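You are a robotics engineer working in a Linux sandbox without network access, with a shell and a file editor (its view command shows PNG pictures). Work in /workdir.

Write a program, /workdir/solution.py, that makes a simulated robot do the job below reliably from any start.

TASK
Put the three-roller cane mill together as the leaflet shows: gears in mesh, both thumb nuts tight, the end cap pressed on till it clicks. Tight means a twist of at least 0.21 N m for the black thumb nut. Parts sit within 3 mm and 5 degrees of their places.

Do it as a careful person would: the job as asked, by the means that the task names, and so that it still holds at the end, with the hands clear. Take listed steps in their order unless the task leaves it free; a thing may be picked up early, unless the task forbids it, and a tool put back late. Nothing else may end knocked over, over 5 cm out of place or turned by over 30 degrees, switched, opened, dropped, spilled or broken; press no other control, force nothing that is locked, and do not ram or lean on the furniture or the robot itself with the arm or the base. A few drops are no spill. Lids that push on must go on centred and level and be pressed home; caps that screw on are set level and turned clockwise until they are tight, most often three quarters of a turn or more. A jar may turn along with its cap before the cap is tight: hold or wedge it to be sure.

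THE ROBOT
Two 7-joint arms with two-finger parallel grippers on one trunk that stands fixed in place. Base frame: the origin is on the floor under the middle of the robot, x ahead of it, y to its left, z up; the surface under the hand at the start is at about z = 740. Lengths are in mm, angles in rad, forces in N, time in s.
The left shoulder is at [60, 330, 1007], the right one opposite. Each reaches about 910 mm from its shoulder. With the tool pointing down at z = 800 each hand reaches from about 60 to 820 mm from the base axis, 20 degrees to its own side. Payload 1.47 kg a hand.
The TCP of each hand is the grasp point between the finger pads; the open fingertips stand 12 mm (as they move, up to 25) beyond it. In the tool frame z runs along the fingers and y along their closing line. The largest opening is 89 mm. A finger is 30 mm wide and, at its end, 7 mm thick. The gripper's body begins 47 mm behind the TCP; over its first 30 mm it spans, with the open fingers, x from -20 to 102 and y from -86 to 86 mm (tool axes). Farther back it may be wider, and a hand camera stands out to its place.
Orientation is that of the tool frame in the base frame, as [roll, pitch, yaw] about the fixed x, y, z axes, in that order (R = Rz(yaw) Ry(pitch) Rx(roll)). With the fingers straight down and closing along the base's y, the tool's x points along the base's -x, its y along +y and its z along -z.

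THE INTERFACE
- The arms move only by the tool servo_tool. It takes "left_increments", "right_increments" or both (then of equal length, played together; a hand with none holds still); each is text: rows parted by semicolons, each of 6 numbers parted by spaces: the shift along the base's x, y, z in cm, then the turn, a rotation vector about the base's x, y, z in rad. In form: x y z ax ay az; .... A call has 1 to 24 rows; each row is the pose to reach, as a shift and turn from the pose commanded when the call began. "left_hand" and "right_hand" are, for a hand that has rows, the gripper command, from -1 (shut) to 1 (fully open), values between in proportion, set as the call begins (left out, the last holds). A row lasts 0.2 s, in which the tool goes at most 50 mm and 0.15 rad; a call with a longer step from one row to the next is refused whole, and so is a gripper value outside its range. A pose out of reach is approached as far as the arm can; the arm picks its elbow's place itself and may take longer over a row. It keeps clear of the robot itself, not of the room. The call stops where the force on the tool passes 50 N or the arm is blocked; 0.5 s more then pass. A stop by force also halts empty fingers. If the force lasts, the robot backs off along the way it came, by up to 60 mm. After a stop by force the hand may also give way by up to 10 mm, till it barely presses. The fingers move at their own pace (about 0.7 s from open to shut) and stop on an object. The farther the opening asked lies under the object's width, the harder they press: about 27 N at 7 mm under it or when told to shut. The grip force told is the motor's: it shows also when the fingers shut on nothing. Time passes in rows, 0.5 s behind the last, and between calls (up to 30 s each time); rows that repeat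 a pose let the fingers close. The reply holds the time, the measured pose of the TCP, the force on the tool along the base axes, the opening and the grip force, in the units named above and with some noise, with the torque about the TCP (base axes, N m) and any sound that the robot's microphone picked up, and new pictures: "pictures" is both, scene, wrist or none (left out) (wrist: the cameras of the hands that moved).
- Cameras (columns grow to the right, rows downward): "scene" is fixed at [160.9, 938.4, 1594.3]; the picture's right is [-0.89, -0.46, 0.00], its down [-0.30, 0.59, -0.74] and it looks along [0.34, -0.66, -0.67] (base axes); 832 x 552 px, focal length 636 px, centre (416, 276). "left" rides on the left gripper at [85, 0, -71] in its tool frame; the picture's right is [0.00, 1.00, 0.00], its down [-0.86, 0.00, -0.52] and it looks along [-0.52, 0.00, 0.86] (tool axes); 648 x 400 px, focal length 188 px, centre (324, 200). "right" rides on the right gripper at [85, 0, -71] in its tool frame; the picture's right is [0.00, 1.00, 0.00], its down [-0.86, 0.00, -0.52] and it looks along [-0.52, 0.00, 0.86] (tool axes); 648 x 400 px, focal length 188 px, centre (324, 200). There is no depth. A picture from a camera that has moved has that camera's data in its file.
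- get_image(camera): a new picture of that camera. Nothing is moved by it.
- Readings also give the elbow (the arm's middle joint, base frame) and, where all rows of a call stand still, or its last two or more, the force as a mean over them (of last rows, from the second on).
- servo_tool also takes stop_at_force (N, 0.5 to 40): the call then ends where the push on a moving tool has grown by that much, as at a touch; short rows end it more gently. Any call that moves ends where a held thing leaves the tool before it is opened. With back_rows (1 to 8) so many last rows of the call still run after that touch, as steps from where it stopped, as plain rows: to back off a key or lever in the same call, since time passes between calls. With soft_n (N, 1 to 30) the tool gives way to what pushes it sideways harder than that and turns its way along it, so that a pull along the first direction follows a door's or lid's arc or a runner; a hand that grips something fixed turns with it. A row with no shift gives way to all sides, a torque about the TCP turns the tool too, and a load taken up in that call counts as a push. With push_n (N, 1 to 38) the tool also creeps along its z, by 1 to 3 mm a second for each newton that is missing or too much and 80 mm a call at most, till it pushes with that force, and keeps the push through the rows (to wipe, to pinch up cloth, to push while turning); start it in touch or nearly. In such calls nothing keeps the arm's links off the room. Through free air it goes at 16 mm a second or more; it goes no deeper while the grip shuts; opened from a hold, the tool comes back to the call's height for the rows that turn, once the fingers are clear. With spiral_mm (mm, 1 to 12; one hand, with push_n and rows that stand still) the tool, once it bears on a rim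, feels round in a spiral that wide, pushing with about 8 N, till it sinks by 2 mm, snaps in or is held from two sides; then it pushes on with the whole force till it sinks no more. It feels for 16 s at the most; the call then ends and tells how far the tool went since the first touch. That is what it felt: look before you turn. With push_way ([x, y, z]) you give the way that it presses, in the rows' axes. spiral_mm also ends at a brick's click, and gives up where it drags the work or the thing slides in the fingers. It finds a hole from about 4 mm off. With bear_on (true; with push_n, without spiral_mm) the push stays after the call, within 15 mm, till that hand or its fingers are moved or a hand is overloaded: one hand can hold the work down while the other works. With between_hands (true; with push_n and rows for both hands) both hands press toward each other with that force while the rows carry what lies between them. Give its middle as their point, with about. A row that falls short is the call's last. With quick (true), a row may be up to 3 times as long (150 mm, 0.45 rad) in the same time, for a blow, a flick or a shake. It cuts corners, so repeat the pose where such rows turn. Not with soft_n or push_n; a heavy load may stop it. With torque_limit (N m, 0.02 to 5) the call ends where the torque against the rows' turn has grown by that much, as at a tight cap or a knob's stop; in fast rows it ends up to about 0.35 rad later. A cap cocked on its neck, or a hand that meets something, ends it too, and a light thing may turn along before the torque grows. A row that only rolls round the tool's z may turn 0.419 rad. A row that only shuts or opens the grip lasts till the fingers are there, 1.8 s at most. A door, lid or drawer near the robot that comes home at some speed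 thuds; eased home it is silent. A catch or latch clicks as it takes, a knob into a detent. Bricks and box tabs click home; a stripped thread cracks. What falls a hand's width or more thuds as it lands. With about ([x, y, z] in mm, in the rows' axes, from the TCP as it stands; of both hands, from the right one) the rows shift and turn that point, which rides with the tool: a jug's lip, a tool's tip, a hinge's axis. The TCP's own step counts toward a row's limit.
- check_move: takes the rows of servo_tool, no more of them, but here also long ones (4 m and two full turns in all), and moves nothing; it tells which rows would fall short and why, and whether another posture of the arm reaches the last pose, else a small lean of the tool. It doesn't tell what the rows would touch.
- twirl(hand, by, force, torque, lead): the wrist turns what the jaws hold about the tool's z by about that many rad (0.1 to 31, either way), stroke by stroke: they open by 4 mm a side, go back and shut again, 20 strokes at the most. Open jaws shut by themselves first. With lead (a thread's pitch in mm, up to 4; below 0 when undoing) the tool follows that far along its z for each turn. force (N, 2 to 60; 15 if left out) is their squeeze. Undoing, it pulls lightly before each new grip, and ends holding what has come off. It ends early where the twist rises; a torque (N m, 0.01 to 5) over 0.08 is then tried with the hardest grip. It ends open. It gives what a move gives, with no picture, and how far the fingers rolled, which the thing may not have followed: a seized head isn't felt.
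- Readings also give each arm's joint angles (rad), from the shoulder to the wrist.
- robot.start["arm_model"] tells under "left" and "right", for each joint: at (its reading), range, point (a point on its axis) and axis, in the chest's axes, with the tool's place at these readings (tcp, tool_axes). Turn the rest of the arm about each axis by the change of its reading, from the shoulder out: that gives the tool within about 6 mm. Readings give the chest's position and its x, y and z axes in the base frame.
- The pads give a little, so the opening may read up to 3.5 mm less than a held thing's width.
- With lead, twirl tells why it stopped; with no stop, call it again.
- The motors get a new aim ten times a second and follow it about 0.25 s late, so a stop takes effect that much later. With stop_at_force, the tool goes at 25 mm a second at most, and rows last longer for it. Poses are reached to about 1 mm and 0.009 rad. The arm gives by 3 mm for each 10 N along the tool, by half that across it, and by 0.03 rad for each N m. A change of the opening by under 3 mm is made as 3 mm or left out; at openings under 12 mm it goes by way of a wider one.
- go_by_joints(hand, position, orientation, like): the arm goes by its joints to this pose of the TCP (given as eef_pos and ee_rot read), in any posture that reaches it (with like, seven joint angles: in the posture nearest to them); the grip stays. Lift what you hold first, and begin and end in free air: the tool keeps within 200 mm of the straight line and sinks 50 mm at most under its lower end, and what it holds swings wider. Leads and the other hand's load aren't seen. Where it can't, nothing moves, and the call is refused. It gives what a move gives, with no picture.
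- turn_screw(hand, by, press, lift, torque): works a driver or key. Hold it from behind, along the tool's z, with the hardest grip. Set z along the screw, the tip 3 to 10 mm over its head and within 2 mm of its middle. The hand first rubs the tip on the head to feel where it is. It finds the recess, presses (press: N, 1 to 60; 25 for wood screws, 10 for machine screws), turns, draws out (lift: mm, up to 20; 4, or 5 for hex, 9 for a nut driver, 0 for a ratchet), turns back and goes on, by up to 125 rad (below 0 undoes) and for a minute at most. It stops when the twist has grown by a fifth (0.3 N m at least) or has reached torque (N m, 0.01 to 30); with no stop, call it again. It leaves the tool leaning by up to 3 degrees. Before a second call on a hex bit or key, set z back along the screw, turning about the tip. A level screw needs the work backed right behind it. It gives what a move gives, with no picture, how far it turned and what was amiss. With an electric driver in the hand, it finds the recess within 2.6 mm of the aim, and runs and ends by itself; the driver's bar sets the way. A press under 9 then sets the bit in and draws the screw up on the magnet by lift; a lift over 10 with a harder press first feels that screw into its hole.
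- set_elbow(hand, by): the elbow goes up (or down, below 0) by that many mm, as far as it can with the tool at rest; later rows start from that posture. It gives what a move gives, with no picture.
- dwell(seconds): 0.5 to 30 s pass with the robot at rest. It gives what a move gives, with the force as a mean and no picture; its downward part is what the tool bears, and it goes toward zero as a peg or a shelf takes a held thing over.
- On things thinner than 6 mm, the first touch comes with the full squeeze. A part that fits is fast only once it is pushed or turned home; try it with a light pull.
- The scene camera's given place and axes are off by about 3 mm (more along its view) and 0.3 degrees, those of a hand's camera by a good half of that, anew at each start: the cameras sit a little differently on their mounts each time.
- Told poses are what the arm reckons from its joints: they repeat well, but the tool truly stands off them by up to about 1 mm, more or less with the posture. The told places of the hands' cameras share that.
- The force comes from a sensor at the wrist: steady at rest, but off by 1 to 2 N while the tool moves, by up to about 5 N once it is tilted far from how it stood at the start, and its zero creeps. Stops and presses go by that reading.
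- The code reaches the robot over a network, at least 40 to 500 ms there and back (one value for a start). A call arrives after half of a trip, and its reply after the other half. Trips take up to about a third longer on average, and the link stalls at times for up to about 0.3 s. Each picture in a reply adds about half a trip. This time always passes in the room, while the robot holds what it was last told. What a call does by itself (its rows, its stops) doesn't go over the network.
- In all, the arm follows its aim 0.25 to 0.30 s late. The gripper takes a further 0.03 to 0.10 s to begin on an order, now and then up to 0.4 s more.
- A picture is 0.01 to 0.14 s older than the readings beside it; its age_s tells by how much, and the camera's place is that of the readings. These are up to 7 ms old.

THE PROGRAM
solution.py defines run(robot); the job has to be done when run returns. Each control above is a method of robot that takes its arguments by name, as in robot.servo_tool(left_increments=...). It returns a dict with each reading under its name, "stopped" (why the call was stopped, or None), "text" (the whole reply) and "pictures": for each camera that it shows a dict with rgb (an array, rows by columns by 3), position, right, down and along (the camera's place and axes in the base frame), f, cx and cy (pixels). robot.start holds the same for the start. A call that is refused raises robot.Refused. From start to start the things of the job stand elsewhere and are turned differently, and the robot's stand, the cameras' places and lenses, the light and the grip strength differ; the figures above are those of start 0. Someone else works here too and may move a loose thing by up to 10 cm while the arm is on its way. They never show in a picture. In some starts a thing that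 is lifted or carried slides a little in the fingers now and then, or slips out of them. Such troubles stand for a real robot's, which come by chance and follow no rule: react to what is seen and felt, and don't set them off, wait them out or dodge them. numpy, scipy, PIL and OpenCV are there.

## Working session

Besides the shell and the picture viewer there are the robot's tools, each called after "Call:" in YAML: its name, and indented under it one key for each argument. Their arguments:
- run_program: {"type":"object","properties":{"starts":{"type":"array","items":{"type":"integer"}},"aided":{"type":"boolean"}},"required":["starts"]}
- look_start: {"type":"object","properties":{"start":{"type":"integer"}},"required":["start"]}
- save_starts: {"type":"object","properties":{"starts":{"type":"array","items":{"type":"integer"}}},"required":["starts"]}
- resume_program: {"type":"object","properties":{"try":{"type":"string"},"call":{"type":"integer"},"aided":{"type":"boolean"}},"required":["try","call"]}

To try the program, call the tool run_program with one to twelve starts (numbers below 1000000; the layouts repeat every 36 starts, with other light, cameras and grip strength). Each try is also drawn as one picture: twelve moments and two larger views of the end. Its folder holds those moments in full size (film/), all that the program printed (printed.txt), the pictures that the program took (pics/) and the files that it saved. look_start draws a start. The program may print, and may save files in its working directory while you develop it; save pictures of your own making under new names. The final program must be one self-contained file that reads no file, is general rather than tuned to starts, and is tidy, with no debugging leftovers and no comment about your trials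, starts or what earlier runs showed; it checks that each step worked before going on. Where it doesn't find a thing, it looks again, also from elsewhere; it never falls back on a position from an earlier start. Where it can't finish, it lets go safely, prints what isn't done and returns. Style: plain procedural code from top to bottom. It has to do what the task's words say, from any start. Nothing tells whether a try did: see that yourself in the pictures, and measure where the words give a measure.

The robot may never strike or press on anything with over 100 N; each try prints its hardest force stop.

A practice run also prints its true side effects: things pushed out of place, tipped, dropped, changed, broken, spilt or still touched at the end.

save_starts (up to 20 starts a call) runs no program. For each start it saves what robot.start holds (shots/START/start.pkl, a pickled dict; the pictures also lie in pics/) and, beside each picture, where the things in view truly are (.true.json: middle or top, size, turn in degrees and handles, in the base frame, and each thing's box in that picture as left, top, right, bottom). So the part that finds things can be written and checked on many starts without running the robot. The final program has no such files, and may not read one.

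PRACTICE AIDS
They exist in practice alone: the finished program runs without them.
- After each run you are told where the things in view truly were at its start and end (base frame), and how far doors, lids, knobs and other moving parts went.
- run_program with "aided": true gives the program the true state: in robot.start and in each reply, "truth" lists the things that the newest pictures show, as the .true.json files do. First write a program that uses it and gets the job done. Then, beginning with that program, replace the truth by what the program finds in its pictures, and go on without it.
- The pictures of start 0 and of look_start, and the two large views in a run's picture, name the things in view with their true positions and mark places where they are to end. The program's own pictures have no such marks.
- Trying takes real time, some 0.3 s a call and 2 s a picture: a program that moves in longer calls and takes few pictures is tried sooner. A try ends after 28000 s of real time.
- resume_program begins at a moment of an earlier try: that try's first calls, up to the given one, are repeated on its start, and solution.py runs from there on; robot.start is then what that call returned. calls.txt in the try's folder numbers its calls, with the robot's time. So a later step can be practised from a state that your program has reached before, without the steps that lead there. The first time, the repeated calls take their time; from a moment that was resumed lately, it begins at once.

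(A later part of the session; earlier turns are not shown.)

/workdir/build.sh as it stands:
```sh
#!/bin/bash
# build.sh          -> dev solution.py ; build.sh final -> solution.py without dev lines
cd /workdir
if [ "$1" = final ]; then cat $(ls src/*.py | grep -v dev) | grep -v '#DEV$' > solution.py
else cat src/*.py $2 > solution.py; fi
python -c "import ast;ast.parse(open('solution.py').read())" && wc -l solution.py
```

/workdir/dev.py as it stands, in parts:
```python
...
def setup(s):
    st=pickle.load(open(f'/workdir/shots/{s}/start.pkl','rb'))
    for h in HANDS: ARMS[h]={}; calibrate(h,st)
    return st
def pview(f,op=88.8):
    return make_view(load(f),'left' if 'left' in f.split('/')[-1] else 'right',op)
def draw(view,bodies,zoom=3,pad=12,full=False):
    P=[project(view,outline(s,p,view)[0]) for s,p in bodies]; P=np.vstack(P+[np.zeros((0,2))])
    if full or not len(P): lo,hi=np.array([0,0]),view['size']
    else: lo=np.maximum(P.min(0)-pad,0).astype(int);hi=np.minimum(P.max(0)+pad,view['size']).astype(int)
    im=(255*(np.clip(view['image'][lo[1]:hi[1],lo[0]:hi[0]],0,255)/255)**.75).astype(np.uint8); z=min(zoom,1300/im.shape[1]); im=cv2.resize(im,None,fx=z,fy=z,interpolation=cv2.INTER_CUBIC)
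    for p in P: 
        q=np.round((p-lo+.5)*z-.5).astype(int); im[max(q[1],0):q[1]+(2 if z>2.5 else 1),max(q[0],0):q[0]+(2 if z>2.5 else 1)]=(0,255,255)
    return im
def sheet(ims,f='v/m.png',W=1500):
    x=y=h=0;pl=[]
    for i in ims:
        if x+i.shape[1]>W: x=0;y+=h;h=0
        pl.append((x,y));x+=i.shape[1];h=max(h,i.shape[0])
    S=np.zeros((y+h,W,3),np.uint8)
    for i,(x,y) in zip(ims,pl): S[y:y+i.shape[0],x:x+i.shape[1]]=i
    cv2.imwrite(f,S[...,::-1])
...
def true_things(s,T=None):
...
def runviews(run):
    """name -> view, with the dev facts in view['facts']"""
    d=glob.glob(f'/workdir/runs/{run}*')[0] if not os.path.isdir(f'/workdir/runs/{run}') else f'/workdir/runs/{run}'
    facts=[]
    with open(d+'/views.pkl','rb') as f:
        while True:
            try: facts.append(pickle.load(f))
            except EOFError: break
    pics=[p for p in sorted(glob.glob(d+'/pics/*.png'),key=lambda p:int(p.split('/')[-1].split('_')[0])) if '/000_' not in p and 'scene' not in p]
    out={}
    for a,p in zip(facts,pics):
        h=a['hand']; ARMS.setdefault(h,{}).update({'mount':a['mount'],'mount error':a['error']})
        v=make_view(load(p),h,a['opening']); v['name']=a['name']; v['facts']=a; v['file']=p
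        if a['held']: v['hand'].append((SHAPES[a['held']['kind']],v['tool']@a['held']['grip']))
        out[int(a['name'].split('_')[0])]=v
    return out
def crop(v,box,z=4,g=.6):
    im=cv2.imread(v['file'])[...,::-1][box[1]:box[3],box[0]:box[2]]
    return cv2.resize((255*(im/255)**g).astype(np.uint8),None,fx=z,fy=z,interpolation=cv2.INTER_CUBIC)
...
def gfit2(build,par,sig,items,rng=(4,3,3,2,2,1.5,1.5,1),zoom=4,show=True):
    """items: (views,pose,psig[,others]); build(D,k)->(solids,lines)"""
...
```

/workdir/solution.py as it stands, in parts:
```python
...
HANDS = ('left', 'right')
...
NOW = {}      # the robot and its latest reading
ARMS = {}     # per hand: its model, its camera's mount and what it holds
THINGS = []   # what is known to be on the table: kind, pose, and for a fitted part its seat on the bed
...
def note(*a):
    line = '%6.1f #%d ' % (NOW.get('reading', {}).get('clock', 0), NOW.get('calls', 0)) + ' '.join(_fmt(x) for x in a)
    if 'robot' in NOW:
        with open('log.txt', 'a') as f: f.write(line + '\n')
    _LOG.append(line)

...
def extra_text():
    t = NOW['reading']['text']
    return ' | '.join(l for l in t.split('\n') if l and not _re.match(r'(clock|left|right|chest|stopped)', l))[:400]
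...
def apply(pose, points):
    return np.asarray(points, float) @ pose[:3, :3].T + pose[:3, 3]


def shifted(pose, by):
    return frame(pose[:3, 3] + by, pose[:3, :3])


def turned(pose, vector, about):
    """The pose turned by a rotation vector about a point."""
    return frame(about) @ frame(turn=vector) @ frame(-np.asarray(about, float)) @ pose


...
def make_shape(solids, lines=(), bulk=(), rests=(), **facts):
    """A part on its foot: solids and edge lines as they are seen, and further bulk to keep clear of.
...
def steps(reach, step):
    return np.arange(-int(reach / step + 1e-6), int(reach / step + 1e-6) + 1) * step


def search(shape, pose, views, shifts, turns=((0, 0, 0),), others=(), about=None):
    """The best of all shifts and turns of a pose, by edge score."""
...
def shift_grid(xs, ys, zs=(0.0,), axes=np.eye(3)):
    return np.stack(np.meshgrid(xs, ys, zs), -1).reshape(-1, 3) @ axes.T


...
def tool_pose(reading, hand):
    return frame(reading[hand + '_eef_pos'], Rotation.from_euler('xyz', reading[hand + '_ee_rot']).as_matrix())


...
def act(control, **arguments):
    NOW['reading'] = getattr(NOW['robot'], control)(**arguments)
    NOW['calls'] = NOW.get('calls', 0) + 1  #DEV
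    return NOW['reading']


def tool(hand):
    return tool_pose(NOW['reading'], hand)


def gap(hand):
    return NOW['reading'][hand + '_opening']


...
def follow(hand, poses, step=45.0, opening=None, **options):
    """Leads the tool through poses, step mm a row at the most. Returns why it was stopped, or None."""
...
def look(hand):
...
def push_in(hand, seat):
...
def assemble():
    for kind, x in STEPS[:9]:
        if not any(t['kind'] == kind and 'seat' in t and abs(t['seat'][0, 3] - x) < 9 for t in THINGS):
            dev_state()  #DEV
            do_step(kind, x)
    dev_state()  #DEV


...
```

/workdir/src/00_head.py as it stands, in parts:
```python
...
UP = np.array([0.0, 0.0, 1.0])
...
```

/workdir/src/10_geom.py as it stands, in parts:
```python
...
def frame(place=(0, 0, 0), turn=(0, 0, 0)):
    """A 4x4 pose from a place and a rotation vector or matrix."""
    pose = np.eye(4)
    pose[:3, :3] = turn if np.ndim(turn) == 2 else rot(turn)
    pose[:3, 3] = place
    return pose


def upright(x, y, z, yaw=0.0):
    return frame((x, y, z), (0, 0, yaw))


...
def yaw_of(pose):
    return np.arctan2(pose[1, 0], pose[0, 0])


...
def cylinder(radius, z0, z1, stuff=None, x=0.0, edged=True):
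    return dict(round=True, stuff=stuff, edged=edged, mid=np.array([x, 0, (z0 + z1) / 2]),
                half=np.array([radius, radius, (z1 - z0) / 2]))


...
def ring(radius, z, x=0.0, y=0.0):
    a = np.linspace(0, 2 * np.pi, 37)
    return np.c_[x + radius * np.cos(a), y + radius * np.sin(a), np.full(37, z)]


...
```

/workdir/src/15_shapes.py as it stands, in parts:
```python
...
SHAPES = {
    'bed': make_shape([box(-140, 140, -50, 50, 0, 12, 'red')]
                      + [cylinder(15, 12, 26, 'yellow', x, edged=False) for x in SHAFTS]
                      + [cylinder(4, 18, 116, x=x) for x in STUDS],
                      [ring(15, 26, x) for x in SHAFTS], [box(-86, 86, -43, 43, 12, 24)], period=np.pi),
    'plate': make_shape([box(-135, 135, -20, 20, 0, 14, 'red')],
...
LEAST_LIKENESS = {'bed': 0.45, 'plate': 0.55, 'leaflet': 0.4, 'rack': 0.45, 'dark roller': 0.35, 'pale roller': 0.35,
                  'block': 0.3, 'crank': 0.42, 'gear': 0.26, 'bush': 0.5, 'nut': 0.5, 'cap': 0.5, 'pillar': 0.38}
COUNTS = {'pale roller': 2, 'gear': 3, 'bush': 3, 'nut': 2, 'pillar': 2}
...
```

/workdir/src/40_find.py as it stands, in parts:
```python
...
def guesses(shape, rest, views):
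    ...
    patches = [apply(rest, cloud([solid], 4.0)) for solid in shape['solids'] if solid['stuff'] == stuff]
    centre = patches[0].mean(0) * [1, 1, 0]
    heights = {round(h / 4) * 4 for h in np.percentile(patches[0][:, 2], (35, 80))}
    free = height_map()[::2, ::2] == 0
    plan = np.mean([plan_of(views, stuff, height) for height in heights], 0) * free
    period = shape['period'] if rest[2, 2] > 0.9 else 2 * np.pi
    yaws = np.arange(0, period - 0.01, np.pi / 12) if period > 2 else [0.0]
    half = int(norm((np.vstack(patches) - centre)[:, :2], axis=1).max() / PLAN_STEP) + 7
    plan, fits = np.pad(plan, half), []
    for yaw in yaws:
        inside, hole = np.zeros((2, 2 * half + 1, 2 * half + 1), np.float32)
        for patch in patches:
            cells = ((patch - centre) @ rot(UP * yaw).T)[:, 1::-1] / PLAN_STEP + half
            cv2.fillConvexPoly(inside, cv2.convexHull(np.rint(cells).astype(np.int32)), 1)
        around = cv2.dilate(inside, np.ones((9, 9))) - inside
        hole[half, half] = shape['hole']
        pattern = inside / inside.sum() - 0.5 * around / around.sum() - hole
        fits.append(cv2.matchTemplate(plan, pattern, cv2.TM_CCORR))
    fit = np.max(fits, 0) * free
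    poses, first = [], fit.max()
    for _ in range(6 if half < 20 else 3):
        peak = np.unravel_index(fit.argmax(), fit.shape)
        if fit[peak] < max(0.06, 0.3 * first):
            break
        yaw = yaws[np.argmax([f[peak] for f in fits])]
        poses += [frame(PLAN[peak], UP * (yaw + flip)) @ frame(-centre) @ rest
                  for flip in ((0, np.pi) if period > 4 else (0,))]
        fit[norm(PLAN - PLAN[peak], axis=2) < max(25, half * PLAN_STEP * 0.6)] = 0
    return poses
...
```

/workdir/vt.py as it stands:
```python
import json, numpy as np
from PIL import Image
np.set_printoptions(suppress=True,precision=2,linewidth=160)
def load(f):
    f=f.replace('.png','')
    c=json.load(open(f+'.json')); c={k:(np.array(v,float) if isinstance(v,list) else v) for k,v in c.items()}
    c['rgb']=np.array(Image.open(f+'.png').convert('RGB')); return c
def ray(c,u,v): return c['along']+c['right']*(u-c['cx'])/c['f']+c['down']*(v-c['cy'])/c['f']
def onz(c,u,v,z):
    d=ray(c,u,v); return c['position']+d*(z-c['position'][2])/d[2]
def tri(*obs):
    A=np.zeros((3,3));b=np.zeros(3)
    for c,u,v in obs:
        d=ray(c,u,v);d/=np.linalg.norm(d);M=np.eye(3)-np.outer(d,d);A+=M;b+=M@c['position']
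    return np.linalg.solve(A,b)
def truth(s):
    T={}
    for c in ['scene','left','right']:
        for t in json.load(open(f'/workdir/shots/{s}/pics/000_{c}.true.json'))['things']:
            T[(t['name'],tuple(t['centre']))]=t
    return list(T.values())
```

```bash
cd /workdir; cat > t.py <<'E'
from dev import *
import re
R={s:runviews(f'008_start{s}') for s in (0,3,5)}
def picks(run,V,kind):
    L=open(f'runs/{run}/log.txt').read().split('\n'); out=[]
    for i,l in enumerate(L):
        if f'view B {kind}' in l:
            b=int(l.split('#')[1].split()[0]); q=[float(t) for t in re.split('[ |]',l.split('<')[1].split('>')[0])]
            h=min(k for k in V if k>b)
            out.append((V[b-2],V[b],V[h],upright(q[0],q[1],740,np.radians(q[5]))))
    return out
for kind,par,build in (('bush',dict(r=15.8,z0=12.5,z1=22,r0=11.7,ri=8.3),lambda D,k:([cylinder(D['r'],D['z0'],D['z1']),cylinder(D['r0'],0,D['z0'])],[ring(D['ri'],D['z1'])])),
    ('pillar',dict(r=12,z1=74,ri=5.8),lambda D,k:([cylinder(D['r'],0,D['z1'])],[ring(D['ri'],D['z1'])]))):
    P=[p for s in R for p in picks(f'008_start{s}',R[s],kind)]
    gfit2(build,par,{'*':1.5},[([a,b],p,[1,1,.3,0,0,0]) for a,b,h,p in P],show=False)
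    ims=gfit2(build,par,{'*':1.5},[([h],h['tool']@h['facts']['held']['grip'],[2,.5,.1,0,.02*(kind=='pillar'),0]) for a,b,h,p in P],show=False)
    gfit2(build,par,{'*':1e-7},[([h],h['tool']@h['facts']['held']['grip']@frame(turn=UP*-yaw_of(h['facts']['held']['grip'])),[2,.5,.01,0,.02*(kind=='pillar'),0]) for a,b,h,p in P],show=True)
    if kind=='bush': al=ims
sheet(al[:6]+ims[:6])
E
python t.py
```

```text
r=15.68(0.04) z0=12.58(0.25) z1=22.12(0.15) r0=10.85(0.14) ri=7.97(0.05) rms 0.37
r=15.28(0.09) z0=11.01(0.55) z1=22.28(0.41) r0=10.65(0.34) ri=8.17(0.08) rms 0.28
r=15.80(0.00) z0=12.50(0.00) z1=22.00(0.00) r0=11.70(0.00) ri=8.30(0.00) rms 0.41
   0 [-2.42  0.06 -0.  ] [0. 0. 0.]
   1 [-2.05  0.18 -0.  ] [0. 0. 0.]
   2 [-1.69  0.09 -0.  ] [0. 0. 0.]
   3 [-1.43 -0.03 -0.  ] [0. 0. 0.]
   4 [-0.26 -0.07 -0.  ] [0. 0. 0.]
   5 [-0.8  -0.04 -0.  ] [0. 0. 0.]
   6 [-0.59 -0.05 -0.  ] [0. 0. 0.]
   7 [ 0.03 -0.   -0.  ] [0. 0. 0.]
   8 [-1.67 -0.16 -0.  ] [0. 0. 0.]
   9 [-1.36  0.04 -0.  ] [0. 0. 0.]
r=12.00(0.06) z1=73.58(0.22) ri=5.76(0.08) rms 0.35
r=11.72(0.09) z1=73.25(0.40) ri=5.88(0.11) rms 0.32
r=12.00(0.00) z1=74.00(0.00) ri=5.80(0.00) rms 0.35
   0 [-1.23 -0.33 -0.  ] [0.   0.29 0.  ]
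   1 [-0.25  0.08 -0.  ] [ 0.   -0.15  0.  ]
   2 [-0.54  0.15 -0.  ] [ 0.   -0.32  0.  ]
   3 [-1.47  0.23 -0.  ] [0.   0.21 0.  ]
   4 [-1.39  0.16  0.  ] [0.   0.35 0.  ]
   5 [-1.84 -0.05 -0.  ] [ 0.   -0.46  0.  ]
```

View /workdir/v/m.png

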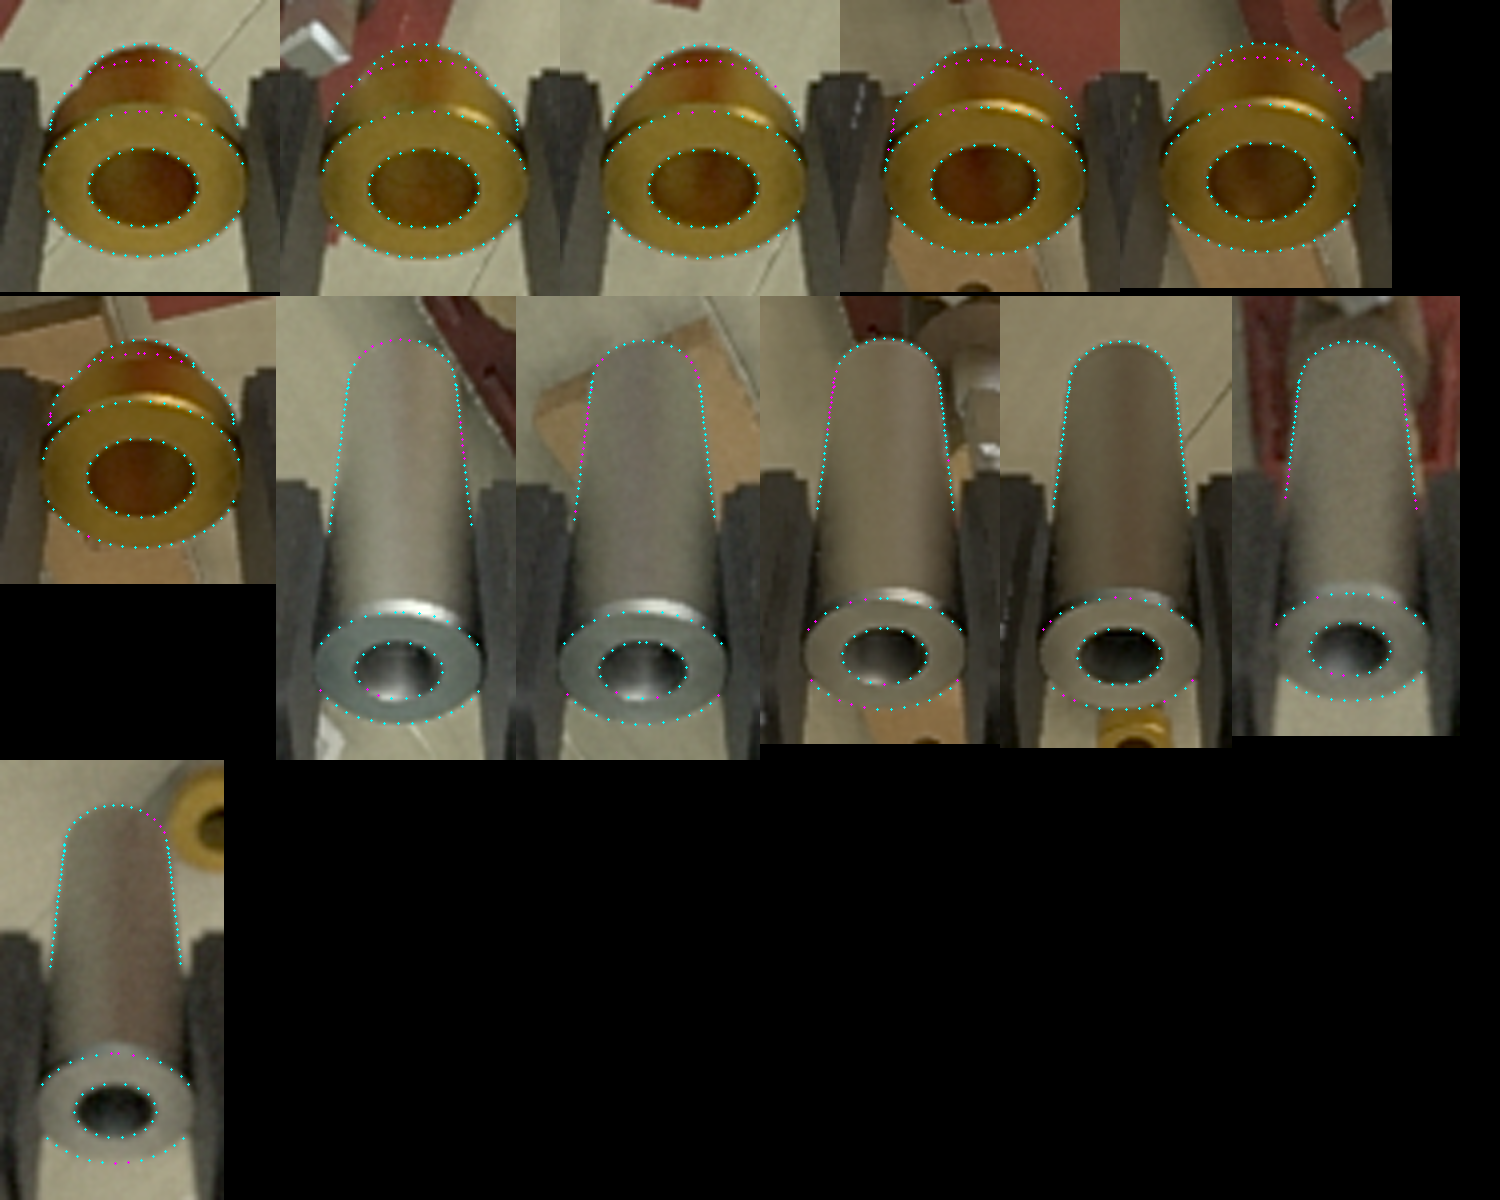

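```bash
cd /workdir; cat > sub.py <<'E'
def sub(f,a,b):
    import glob
    f=glob.glob(f'/workdir/src/{f}*')[0]
    s=open(f).read(); assert s.count(a)==1,(f,a,s.count(a)); open(f,'w').write(s.replace(a,b))
E
python - <<'E'
from sub import sub
sub('15',"""make_shape([cylinder(15.8, 12, 22, 'yellow'), cylinder(11.7, 0, 12)], [ring(8.3, 22)])""",
"""make_shape([cylinder(15.1, 13, 22, 'yellow'), cylinder(15.9, 13, 21), cylinder(11, 0, 13)], [ring(8.15, 22)])""")
sub('15',"""make_shape([cylinder(11.9, 72, 74, 'steel', edged=False), cylinder(12, 0, 74)], [ring(5.8, 74)], hole=0.4)""",
"""make_shape([cylinder(11.3, 72, 74, 'steel', edged=False), cylinder(11.9, 0.5, 73.2)],
                         [ring(11.3, 74), ring(5.8, 74)], hole=0.4)""")
sub('15',"'bush': 96","'bush': 95")
sub('70',"""    grip, _ = search(shape, held['grip'], riding[-1:], shift_grid(steps(4, 0.5), [0], steps(2 * swings, 1)),
""","""    grip, _ = search(shape, held['grip'], riding[-1:], shift_grid(steps(4, 0.5), [0]),
""")
sub('70',"spread = [2, 0.4, 0.8,","spread = [2, 0.4, 0.1,")
sub('80',"STEPS[:9]","STEPS[:NOW.get('upto', 99)]")
sub('80',"""    if not push_in(hand, seat):""","""    if kind == 'nut':
        screw_on(hand, seat)
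    elif not push_in(hand, seat):""")
sub('80',"def do_step(","""def screw_on(hand, seat):
    held = ARMS[hand]['held']
    goal = seat @ inv(held['grip'])
    follow(hand, [shifted(goal, UP * 12)], 5)
    follow(hand, [goal], 1.0, stop_at_force=3)
    note('NUT touch', tool(hand)[2, 3] - goal[2, 3])
    follow(hand, [tool(hand)] * 4, push_n=6, spiral_mm=2, push_way=[0, 0, -1]) if NOW['mode'] else 0
    note('NUT spiral', tool(hand)[2, 3] - goal[2, 3])
    look(hand)
    if NOW['mode']:
        start = tool(hand)
        axis = apply(start @ held['grip'], [0, 0, 0])
        follow(hand, [turned(start, -UP * a, axis) for a in (1, 2)], push_n=5, torque_limit=0.3)
        note('NUT turned', tool(hand)[2, 3] - goal[2, 3], NOW['reading'][hand + '_torque'])
    for _ in range(3):
        act('twirl', hand=hand, by=15, force=15, torque=0.3, lead=1.25)
        note('TWIRL', tool(hand), tool(hand)[2, 3] - goal[2, 3], gap(hand), NOW['reading'][hand + '_torque'], NOW['reading']['stopped'], extra_text())
        look(hand)


def do_step(""")
E
cat > resume.py <<'E'
# resume.py RUN:CALL ... [extra.py]: builds a solution.py that goes on from saved states
import sys,base64,zlib,glob,os,subprocess
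B=[]
for a in sys.argv[1:]:
    if ':' in a:
        r,c=a.split(':'); B.append(base64.b64encode(zlib.compress(open(f'runs/{r}/state_{int(c):03d}.pkl','rb').read())).decode())
t=f'''
def restore(robot):
    import base64, zlib
    S = [_pickle.loads(zlib.decompress(base64.b64decode(b))) for b in {B!r}]
    eye = {{h: np.array(robot.start['pictures'][h]['position']) for h in robot.start.get('pictures', {{}}) if h in HANDS}}
    def off(s):
        if 'left_eef_pos' in robot.start: return sum(norm(np.array(s[3][h + '_eef_pos']) - robot.start[h + '_eef_pos']) for h in HANDS)
        return sum(norm((tool_pose(s[3], h) @ s[1][h]['mount'])[:3, 3] - eye[h]) for h in eye)
    k = int(np.argmin([off(s) for s in S])); a, b, c, r = S[k]
    THINGS[:] = a; ARMS.update(b); NOW.update(robot=robot, reading=r, calls=c, mode=k)
def run(robot):
    restore(robot)
    assemble()
'''
for a in sys.argv[1:]:
    if a.endswith('.py'): t+=open(a).read()
    if a.isdigit(): t+=f"NOW['upto'] = {a}\n"
open('/tmp/extra.py','w').write(t); subprocess.run(['./build.sh','dev','/tmp/extra.py'])
E
python resume.py 008_start0:176 008_start3:176 10
```

```text
1253 solution.py
```

Call:
resume_program:
  try: "008_start0"
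  call: 176
  aided: true

```text
start 0: the program ran to its end; ended at 621 s after 23 calls; force stops 0; side effects: none; picture: runs/009_start0/film.png
truly, at the start (base frame, mm): red mill bed middle [607.0, 176.0, 798.0], turned -87.0 degrees; pale short roller middle [438.0, 569.0, 799.0], turned -66.0 degrees; brass bush middle [535.0, 401.0, 751.0], turned 171.0 degrees; yellow gear middle [462.0, -23.0, 746.0], turned 160.0 degrees; dark long roller middle [519.0, 474.0, 810.0], turned 20.0 degrees; brass bush middle [591.0, 579.0, 751.0], turned -174.0 degrees; yellow gear middle [721.0, -83.0, 746.0], turned 147.0 degrees; pale short roller middle [761.0, 265.0, 799.0], turned 178.0 degrees; brass bush middle [732.0, 488.0, 751.0], turned 123.0 degrees; yellow gear middle [726.0, -235.0, 746.0], turned -122.0 degrees; aluminium pillar middle [518.0, 196.0, 777.0], turned -143.0 degrees; aluminium pillar middle [671.0, 663.0, 777.0], turned -87.0 degrees; red bridge plate middle [399.0, 360.0, 747.0], turned 106.0 degrees; mill crank middle [422.0, 105.0, 767.0], turned 85.0 degrees; black thumb nut middle [484.0, 140.0, 747.0], turned -32.0 degrees; black thumb nut middle [573.0, -127.0, 747.0], turned 101.0 degrees
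truly, at the end (base frame, mm): red mill bed middle [607.0, 175.0, 798.0], turned -87.0 degrees; pale short roller middle [610.0, 127.0, 815.0], turned -154.0 degrees; brass bush middle [610.0, 127.0, 846.0], turned 123.0 degrees; yellow gear middle [462.0, -23.0, 746.0], turned 160.0 degrees; dark long roller middle [607.0, 175.0, 826.0], turned -21.0 degrees; brass bush middle [607.0, 175.0, 846.0], turned 131.0 degrees; yellow gear middle [721.0, -83.0, 746.0], turned 147.0 degrees; pale short roller middle [605.0, 223.0, 815.0], turned 144.0 degrees; brass bush middle [605.0, 223.0, 846.0], turned 64.0 degrees; yellow gear middle [726.0, -235.0, 746.0], turned -122.0 degrees; aluminium pillar middle [601.0, 293.0, 797.0], turned -106.0 degrees; aluminium pillar middle [613.0, 58.0, 797.0], turned -142.0 degrees; red bridge plate middle [607.0, 175.0, 841.0], turned 93.0 degrees; mill crank middle [422.0, 105.0, 767.0], turned 85.0 degrees; black thumb nut middle [484.0, 140.0, 747.0], turned -32.0 degrees; black thumb nut middle [613.0, 57.0, 855.0], turned 29.0 degrees
```

Call:
resume_program:
  try: "008_start3"
  call: 176
  aided: true

```text
start 3: the program crashed; ended at 376 s after 5 calls; force stops 0; side effects: cm crank is still touched; picture: runs/010_start3/film.png
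truly, at the start (base frame, mm): red mill bed middle [532.0, 103.0, 798.0], turned -89.0 degrees; pale short roller middle [521.0, 308.0, 799.0], turned 11.0 degrees; brass bush middle [378.0, 458.0, 751.0], turned 116.0 degrees; yellow gear middle [662.0, 69.0, 746.0], turned -54.0 degrees; dark long roller middle [478.0, 380.0, 810.0], turned -175.0 degrees; brass bush middle [524.0, 486.0, 751.0], turned -116.0 degrees; yellow gear middle [555.0, -115.0, 746.0], turned 41.0 degrees; pale short roller middle [748.0, 526.0, 799.0], turned -80.0 degrees; brass bush middle [684.0, 331.0, 751.0], turned 84.0 degrees; yellow gear middle [685.0, -333.0, 746.0], turned -110.0 degrees; aluminium pillar middle [682.0, 275.0, 777.0], turned 108.0 degrees; aluminium pillar middle [651.0, 216.0, 777.0], turned 158.0 degrees; red bridge plate middle [413.0, 115.0, 747.0], turned -88.0 degrees; mill crank middle [417.0, -73.0, 767.0], turned 175.0 degrees; black thumb nut middle [326.0, 109.0, 747.0], turned -175.0 degrees; black thumb nut middle [537.0, -192.0, 747.0], turned 49.0 degrees
truly, at the end (base frame, mm): red mill bed middle [532.0, 103.0, 798.0], turned -89.0 degrees; pale short roller middle [532.0, 55.0, 815.0], turned -61.0 degrees; brass bush middle [533.0, 54.0, 846.0], turned 90.0 degrees; yellow gear middle [662.0, 69.0, 746.0], turned -54.0 degrees; dark long roller middle [532.0, 102.0, 826.0], turned 159.0 degrees; brass bush middle [532.0, 102.0, 846.0], turned -164.0 degrees; yellow gear middle [555.0, -115.0, 746.0], turned 41.0 degrees; pale short roller middle [531.0, 151.0, 815.0], turned -154.0 degrees; brass bush middle [531.0, 151.0, 846.0], turned 121.0 degrees; yellow gear middle [685.0, -333.0, 746.0], turned -110.0 degrees; aluminium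 pillar middle [530.0, 221.0, 797.0], turned 107.0 degrees; aluminium pillar middle [534.0, -15.0, 797.0], turned 123.0 degrees; red bridge plate middle [532.0, 103.0, 841.0], turned -89.0 degrees; mill crank middle [417.0, -73.0, 767.0], turned 175.0 degrees; black thumb nut middle [326.0, 109.0, 747.0], turned -175.0 degrees; black thumb nut middle [537.0, -192.0, 747.0], turned 49.0 degrees
Traceback (most recent call last):
  File "solution.py", line 1252, in run
    assemble()
    ~~~~~~~~^^
  File "solution.py", line 1229, in assemble
    do_step(kind, x)
    ~~~~~~~^^^^^^^^^
  File "solution.py", line 1211, in do_step
    pick(hand, thing, seats)
    ~~~~^^^^^^^^^^^^^^^^^^^^
  File "solution.py", line 1098, in pick
    raise RuntimeError('the fingers met something beside the %s' % thing['kind'])
RuntimeError: the fingers met something beside the nut
```

```bash
cd /workdir; cat > lg <<'E'
#!/bin/bash
# lg RUN [pattern] [width]
grep -E "${2:-.}" runs/$1*/log.txt | sed 's/stopped in row \([0-9]*\)[^:]*: the force on the tool changed[^|]*/TOUCH\1/; s/ q \[[^]]*\]//; s/  follow left/L/; s/  follow right/R/; s/, /,/g' | cut -c1-${3:-200}
E
chmod +x lg; ./lg 009 . 520 | tail -14; ./lg 010; python - <<'E'
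from dev import *
V=runviews('009_start0'); W=runviews('010_start3')
sheet([cv2.imread(f)[...,::-1] for f in sorted(glob.glob('runs/009_start0/fit_18[57]*held*'))]+[crop(V[k],(264,150,384,290),2.5) for k in sorted(V)[-5:]]+[cv2.imread(f)[...,::-1] for f in sorted(glob.glob('runs/010_start3/fit_*'))]+[crop(W[k],(124,100,524,400),1.5) for k in W])
E
```

```text
 442.4 #185 mill <608.9 174.9 739.6|-0.0 -0.0 92.8> moved [0.04,-0.38,0.6] share 0.69 edges [0.63]
 442.4 #185 held nut change [-1.21,-0.07,0.06] [-0.01,0.21,0.0] share 0.62 edges [0.46]
 445.6 #186 L 7 <614.1 54.9 896.8|179.9 0.2 -87.0> err [-0.67,-0.55,-0.6] F [0.4,0.0,-0.1] op 31.40 25.90  
 445.6 #187 mill <608.8 174.8 740.0|-0.0 -0.0 92.8> moved [-0.13,-0.07,0.44] share 0.62 edges [0.56]
 445.6 #187 held nut change [0.1,-0.07,0.09] [-0.01,0.34,-0.0] share 0.69 edges [0.48]
 448.0 #188 L 2 <615.6 56.0 887.8|179.7 0.7 -87.0> err [0.94,0.69,0.28] F [0.1,0.2,-0.4] op 31.40 26.60  
 450.8 #189 L 13 <615.3 55.2 882.3|179.7 0.7 -87.0> err [0.64,-0.11,6.78] F [-0.5,-0.2,0.3] op 31.40 26.50 TOUCH10
 450.8 #189 NUT touch 6.78
 450.8 #189 NUT spiral 6.78
 513.4 #191 TWIRL <612.7 57.1 879.0|-179.7 1.8 -46.6> 3.48 47.70 [0.01,0.0,-0.01] None fingers rolled: 14.992 | strokes: 7
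 568.4 #193 TWIRL <612.9 57.0 875.2|178.4 -1.3 173.5> -0.32 46.60 [0.01,-0.01,-0.01] None fingers rolled: 14.992 | strokes: 6
 616.7 #195 TWIRL <613.0 57.0 873.7|178.8 2.1 -105.5> -1.82 46.60 [-0.02,0.01,-0.02] the twist at the wrist rose to the torque asked for fingers rolled: 8.866 | strokes: 5
 618.6 #197 L 2 <613.0 57.0 873.7|178.8 2.1 -105.5> err [0.0,0.0,0.0] F [0.1,0.2,-0.1] op 46.60 0.00  
 620.1 #198 L 3 <612.8 56.5 923.1|178.8 2.1 -105.5> err [-0.2,-0.5,-0.6] F [0.0,0.2,-0.5] op 46.60 0.00  
 367.7 #176 STEP nut -118 cost 0.03 left 0.00 <476.8 -78.3 740.0|0.0 0.0 -0.0>
 370.8 #177 L 9 <518.3 -4.5 898.2|180.0 0.2 -120.1> err [-0.01,-0.18,-0.54] F [-0.2,-0.2,-0.2] op 46.40 0.10  
 370.8 #178 view A nut <474.4 -79.2 739.8|0.0 0.0 0.0> [-2.34,-0.97,-0.2] 0.44
 373.8 #179 L 9 <474.2 -79.6 790.5|179.9 0.1 -120.2> err [-0.24,-0.37,-0.23] F [-0.2,-0.1,-0.1] op 46.40 0.00  
 373.8 #180 view B nut <474.6 -79.0 740.2|0.0 -0.0 -120.0> [0.14,0.19,0.39] 0.42
 376.3 #181 L 8 <475.3 -79.3 780.6|179.9 0.1 -120.2> err [0.73,-0.26,13.68] F [-0.3,0.5,0.7] op 46.40 0.10 TOUCH7
```

View /workdir/v/m.png

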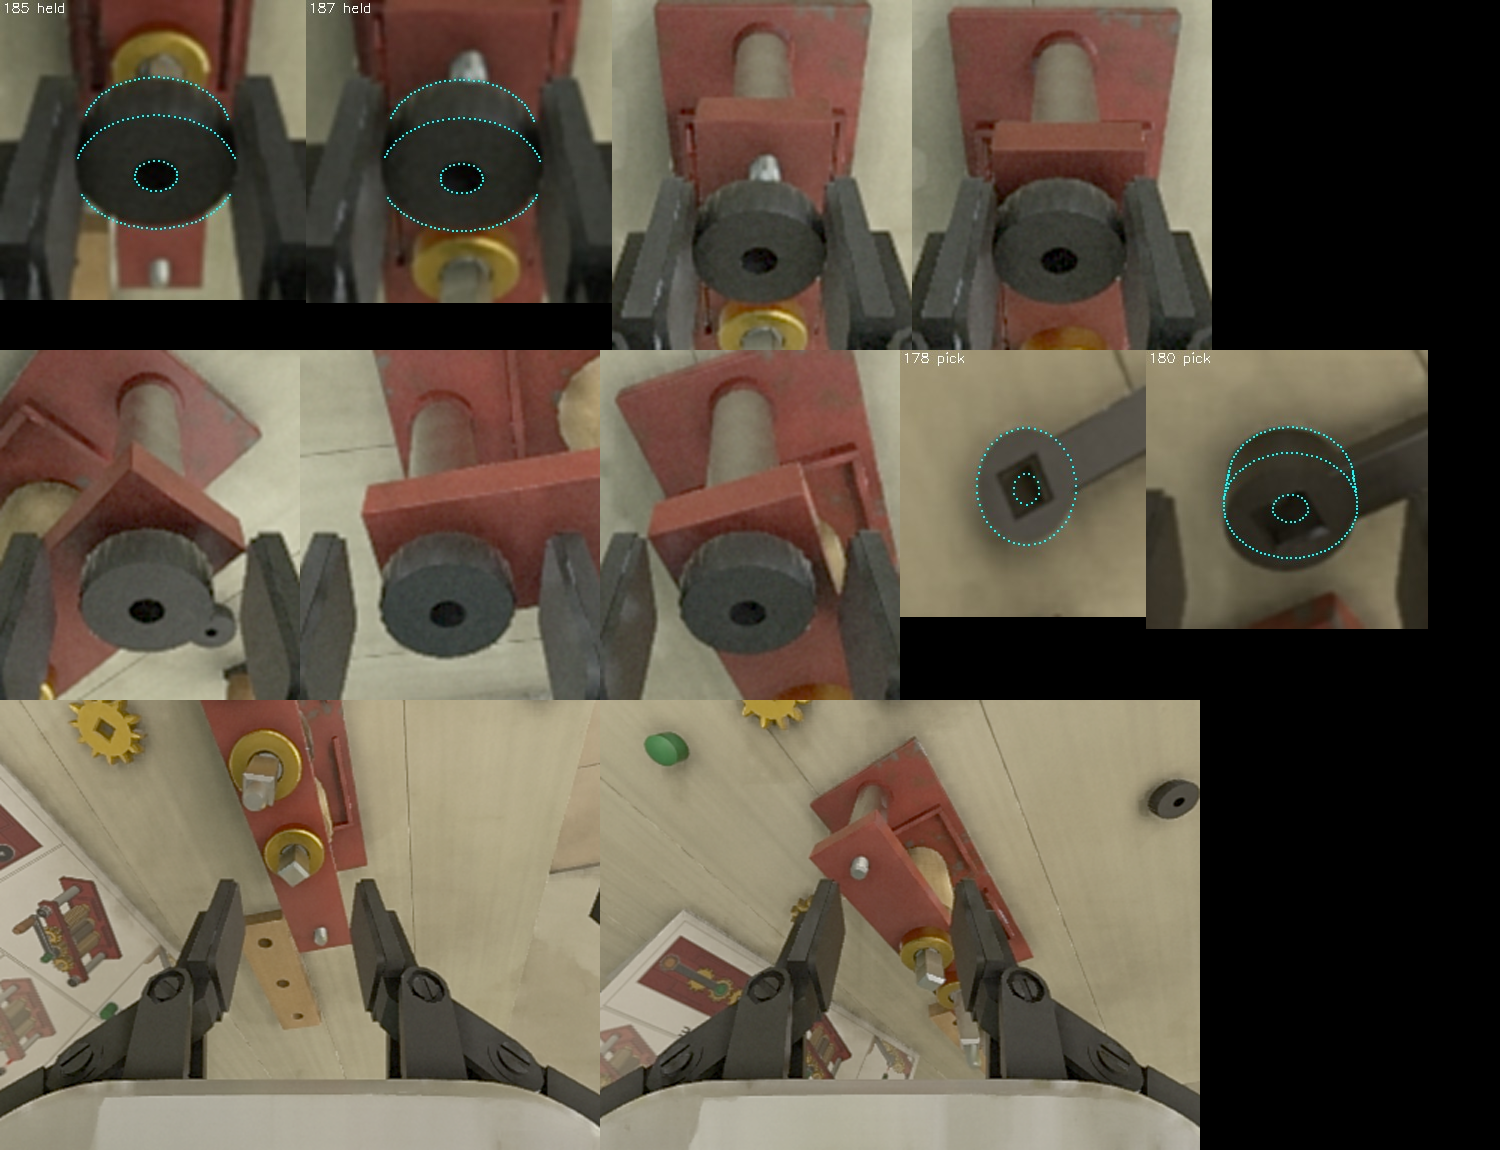

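```bash
cd /workdir; sed -i 's/for a,p in zip(facts,pics):/for a,p in zip(facts,pics[len(pics)-len(facts):]):/' dev.py; ./lg 008_start3 'find (crank|nut|block|cap|gear|leaf)'; ./lg 008_start5 'find (crank|nut|block)';  ./lg 008_start7 'find (crank|nut|block)'; ls runs/010_start3/pics; python - <<'E'
from dev import *
V=runviews('008_start3')
T=V[16]['facts']['things']
sheet([draw(V[k],[(SHAPES[t['kind']],t['pose']) for t in T],1.15,full=True) for k in (3,5,8,10)])
E
```

```text
  26.1 #14 find leaflet [((0.66),[749.0,196.0,745.0]),((0.19),[716.0,232.0,743.0]),((0.18),[836.0,-53.0,743.0]),((0.13),[433.0,288.0,743.0]),((0.11),[867.0,46.0,743.0])]
  26.1 #14 find block [((0.61),[435.0,-221.0,740.0]),((0.02),[769.0,553.0,740.0])]
  26.1 #14 find crank [((0.27),[220.0,142.0,739.0]),((0.26),[219.0,137.0,738.0]),((0.25),[223.0,22.0,737.0]),((0.25),[220.0,70.0,738.0]),((0.25),[228.0,24.0,740.0])]
  26.1 #14 find gear [((0.53),[663.0,67.0,741.0]),((0.45),[685.0,-333.0,739.0]),((0.44),[556.0,-116.0,740.0]),((0.21),[522.0,483.0,740.0]),((0.2),[686.0,331.0,740.0])]
  26.1 #14 find nut [((0.69),[538.0,-192.0,740.0]),((0.51),[477.0,-78.0,740.0]),((0.37),[213.0,140.0,740.0]),((0.33),[211.0,106.0,740.0]),((0.25),[220.0,74.0,740.0])]
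  26.1 #14 find cap [((0.8),[650.0,-123.0,740.0]),((0.23),[945.0,787.0,740.0]),((0.18),[792.0,783.0,740.0]),((0.16),[943.0,851.0,740.0]),((0.14),[946.0,822.0,740.0])]
  26.4 #14 find block [((0.28),[533.0,-200.0,740.0]),((0.13),[506.0,-219.0,740.0]),((0.05),[527.0,-244.0,740.0]),((0.01),[573.0,527.0,740.0]),(0,[387.0,511.0,740.0])]
  26.4 #14 find crank [((0.3),[220.0,-28.0,739.0]),((0.28),[221.0,-141.0,738.0]),((0.26),[222.0,-123.0,739.0]),((0.26),[222.0,-178.0,740.0]),((0.25),[231.0,-54.0,742.0])]
  26.4 #14 find nut [((0.78),[725.0,164.0,740.0]),((0.73),[605.0,-123.0,740.0]),((0.55),[471.0,-111.0,740.0]),((0.34),[213.0,-69.0,740.0]),((0.28),[218.0,-100.0,740.0])]
  28.1 #14 find block [((0.59),[435.0,-20.0,740.0]),((0.17),[374.0,-434.0,740.0]),((0.13),[472.0,-14.0,740.0])]
  28.1 #14 find crank [((0.3),[217.0,149.0,740.0]),((0.29),[230.0,335.0,741.0]),((0.28),[231.0,327.0,740.0]),((0.28),[225.0,78.0,739.0]),((0.27),[225.0,-3.0,741.0])]
  28.1 #14 find nut [((0.78),[587.0,-106.0,740.0]),((0.74),[650.0,421.0,740.0]),((0.55),[357.0,75.0,740.0]),((0.31),[221.0,-335.0,740.0]),((0.25),[212.0,75.0,740.0])]
210_left.json
210_left.png
212_left.json
212_left.png
214_left.json
214_left.png
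```

View /workdir/v/m.png

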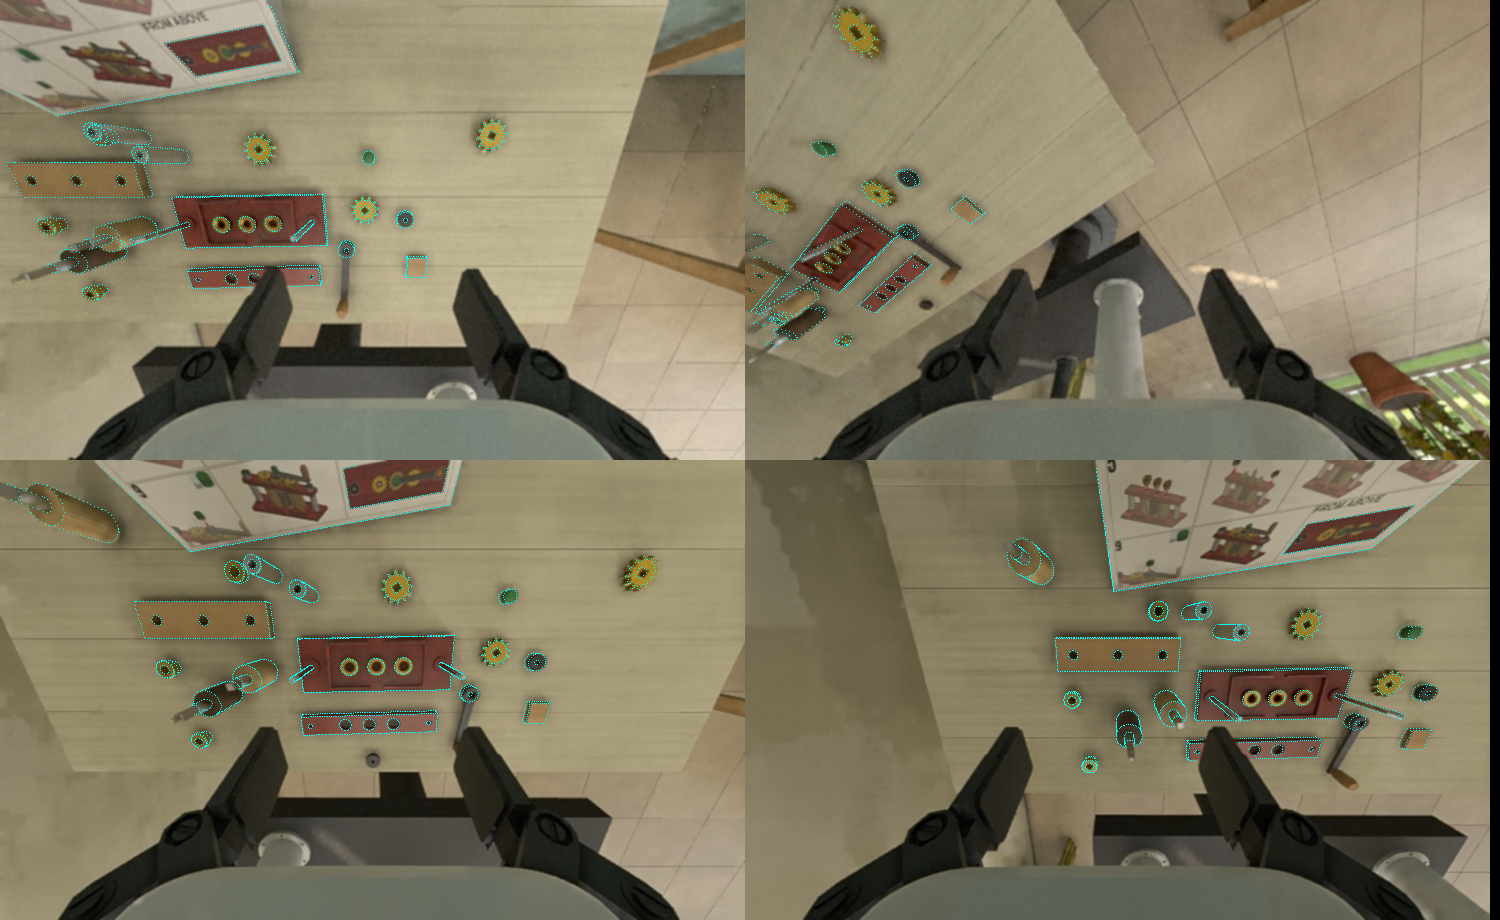

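```bash
cd /workdir; cat tfind.py; python - <<'E'
from dev import *
lo=[];
for s in range(36):
    T=true_things(s); c=np.array([t['centre'] for t in T]); lo.append([*c[:,:2].min(0),*c[:,:2].max(0)])
lo=np.array(lo); print(lo.min(0),lo.max(0)); print(np.sort(lo[:,0]))
E
```

```text
from dev import *
import dev
S=[int(a) for a in sys.argv[2:]]
for s in S:
    setup(s); THINGS.clear(); dev._LOG.clear(); t0=time.time()
    V=[pview(f) for f in sorted(glob.glob(f'runs/{sys.argv[1]}_start{s}/pics/*t.png'))]
    for k in SHAPES: find(k,V)
    TT=true_things(s); msg=[]
    for t in THINGS:
        c=apply(t['pose'],SHAPES[t['kind']]['middle']); d=[norm((u['centre']-c)[:2]) for u in TT if u['kind']==t['kind']]
        msg.append('%s %.2f%s'%(t['kind'][:4],t['score'],'' if not d or min(d)<3 else '(%.0f!)'%min(d)))
    print(s,'%.0fs'%(time.time()-t0),' '.join(msg),'MISSING' if any(lacking(k) for k in SHAPES) else '',[k for k in SHAPES if lacking(k)])
    if len(S)==1:
        print('\n'.join(dev._LOG)); sheet([draw(v,[(SHAPES[t['kind']],t['pose']) for t in THINGS],zoom=1.15,full=True) for v in V[2:]])
[ 235. -349.  689.  490.] [474. -58. 857. 805.]
[235. 285. 299. 321. 326. 329. 329. 332. 334. 335. 340. 341. 344. 345. 346. 358. 359. 367. 369. 381. 382. 383. 385. 390. 391. 396. 397. 398. 398. 399. 401. 404. 420.
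 431. 447. 474.]
```

```bash
cd /workdir; python - <<'E'
from sub import sub
sub('40',"plan, fits = np.pad(plan, half), []","plan, fits = np.pad(plan, half, 'edge'), []")
sub('40',"pattern = inside / inside.sum() - 0.5 * around / around.sum() - hole","pattern = inside / inside.sum() - (1.6 if stuff == 'black' else 0.5) * around / around.sum() - hole")
sub('40',"for _ in range(6 if half < 20 else 3):","for _ in range(7 if half < 20 else 4):")
sub('15',"'nut': 0.5,","'nut': 0.57,")
s=open('tfind.py').read()
s=s.replace("V=[pview(f) for f in sorted(glob.glob(f'runs/{sys.argv[1]}_start{s}/pics/*t.png'))]","V=[pview(f) for f in sorted(glob.glob(f'runs/{sys.argv[1]}_start{s}/pics/*t.png'))[:8]]")
s=s.replace("for s in S:\n    setup(s);","""for s in S:
    d=glob.glob(f'runs/{sys.argv[1]}_start{s}')[0]
    if os.path.exists(d+'/views.pkl'):
        F=runviews(d[5:])
    else: setup(s)
   """).replace("TT=true_things(s)","TT=true_things(s%36)")
open('tfind.py','w').write(s)
E
(python tfind.py 008 0 3 5 7 ; python tfind.py 005 1 2 4) > /tmp/a.txt & python tfind.py 005 6 8 9 10 11 0 3 > /tmp/b.txt; wait; cat /tmp/a.txt /tmp/b.txt
```

```text
0 15s bed 0.72 plat 0.83 leaf 0.45 rack 0.74 dark 0.55 pale 0.51 pale 0.43 bloc 0.65 cran 0.47 gear 0.60 gear 0.57(3!) gear 0.42 bush 0.82 bush 0.81 bush 0.80 nut 0.77 nut 0.74 cap 0.81 pill 0.56 pill 0.48  []
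3 14s bed 0.72 plat 0.84 leaf 0.66 rack 0.75 dark 0.47 pale 0.46 pale 0.42 bloc 0.61 cran 0.49 gear 0.53 gear 0.45 gear 0.44 bush 0.81 bush 0.80 bush 0.78 nut 0.69 nut 0.67 cap 0.80 pill 0.53 pill 0.53  []
5 14s bed 0.69 plat 0.82 leaf 0.64 rack 0.70 dark 0.69 pale 0.46 pale 0.44 cran 0.46 gear 0.49 gear 0.44 gear 0.41 bush 0.76(3!) bush 0.76 bush 0.75 nut 0.78 nut 0.73 cap 0.81 pill 0.53 pill 0.52(3!) MISSING ['block']
7 15s bed 0.71 plat 0.80 leaf 0.64 rack 0.72 dark 0.55 pale 0.44 pale 0.44 bloc 0.59 cran 0.49 gear 0.50 gear 0.39 gear 0.38 bush 0.78 bush 0.76 bush 0.72 nut 0.78 nut 0.74 cap 0.80 pill 0.65 pill 0.59  []
1 15s bed 0.70 plat 0.84 leaf 0.65 rack 0.64 dark 0.46 pale 0.49 pale 0.45 bloc 0.64 cran 0.58 gear 0.47 gear 0.39 gear 0.35 bush 0.79 bush 0.77 bush 0.76 nut 0.78 nut 0.77 cap 0.82 pill 0.59 pill 0.51  []
2 17s bed 0.73 plat 0.85 leaf 0.68 rack 0.70 dark 0.54 pale 0.52 pale 0.48 bloc 0.67 cran 0.56 gear 0.44 gear 0.40 gear 0.36 bush 0.79 bush 0.78 bush 0.71 nut 0.75 nut 0.73 cap 0.83 pill 0.53 pill 0.46  []
4 18s bed 0.70 plat 0.80 leaf 0.66 rack 0.67 dark 0.50 pale 0.53 pale 0.46 bloc 0.63 cran 0.52 gear 0.41 gear 0.41 gear 0.32 bush 0.83 bush 0.79 bush 0.77 nut 0.79 nut 0.73 cap 0.82 pill 0.55 pill 0.39  []
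6 19s bed 0.71 plat 0.84 leaf 0.69 rack 0.70 dark 0.59 pale 0.46 pale 0.44 bloc 0.42 cran 0.53 gear 0.49 gear 0.47 gear 0.47 bush 0.79 bush 0.78 bush 0.78 nut 0.79 nut 0.77 cap 0.84 pill 0.54 pill 0.45  []
8 18s bed 0.74 plat 0.83 leaf 0.66 rack 0.68 dark 0.58 pale 0.48 pale 0.46 bloc 0.65 cran 0.56 gear 0.57 gear 0.53 gear 0.52 bush 0.81 bush 0.80 bush 0.80 nut 0.79 nut 0.78 cap 0.79 pill 0.58 pill 0.49  []
9 18s bed 0.73 plat 0.83 leaf 0.62 rack 0.71 dark 0.55 pale 0.51 pale 0.47 bloc 0.64 cran 0.56 gear 0.56 gear 0.51 gear 0.44 bush 0.77 bush 0.76 nut 0.81 nut 0.72 cap 0.80 pill 0.57 pill 0.52 MISSING ['bush']
10 17s bed 0.67 plat 0.81 leaf 0.47 rack 0.62 dark 0.46 pale 0.47 pale 0.40 bloc 0.34 cran 0.60 gear 0.47 gear 0.45 gear 0.39 bush 0.78 bush 0.75 bush 0.68 nut 0.79 nut 0.76 cap 0.80 pill 0.51 pill 0.50  []
11 17s bed 0.75 plat 0.82 leaf 0.65 rack 0.69 dark 0.52 pale 0.44 pale 0.44(4!) bloc 0.57 cran 0.55 gear 0.44 gear 0.38 gear 0.35 bush 0.78(3!) bush 0.76(3!) bush 0.74(4!) nut 0.81 nut 0.65 cap 0.71 pill 0.54 pill 0.48(3!)  []
0 18s bed 0.72 plat 0.83 leaf 0.63 rack 0.71 dark 0.54 pale 0.54 pale 0.50 bloc 0.63 cran 0.53 gear 0.55 gear 0.45 gear 0.43 bush 0.80(3!) bush 0.79 bush 0.77(3!) nut 0.80 nut 0.79 cap 0.79 pill 0.58 pill 0.48  []
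3 17s bed 0.74 plat 0.85 leaf 0.67 rack 0.71 dark 0.51 pale 0.48 pale 0.46 bloc 0.63 cran 0.55 gear 0.47 gear 0.44 gear 0.35 bush 0.82 bush 0.80 bush 0.77 nut 0.80 nut 0.78 cap 0.83 pill 0.52 pill 0.51  []
```

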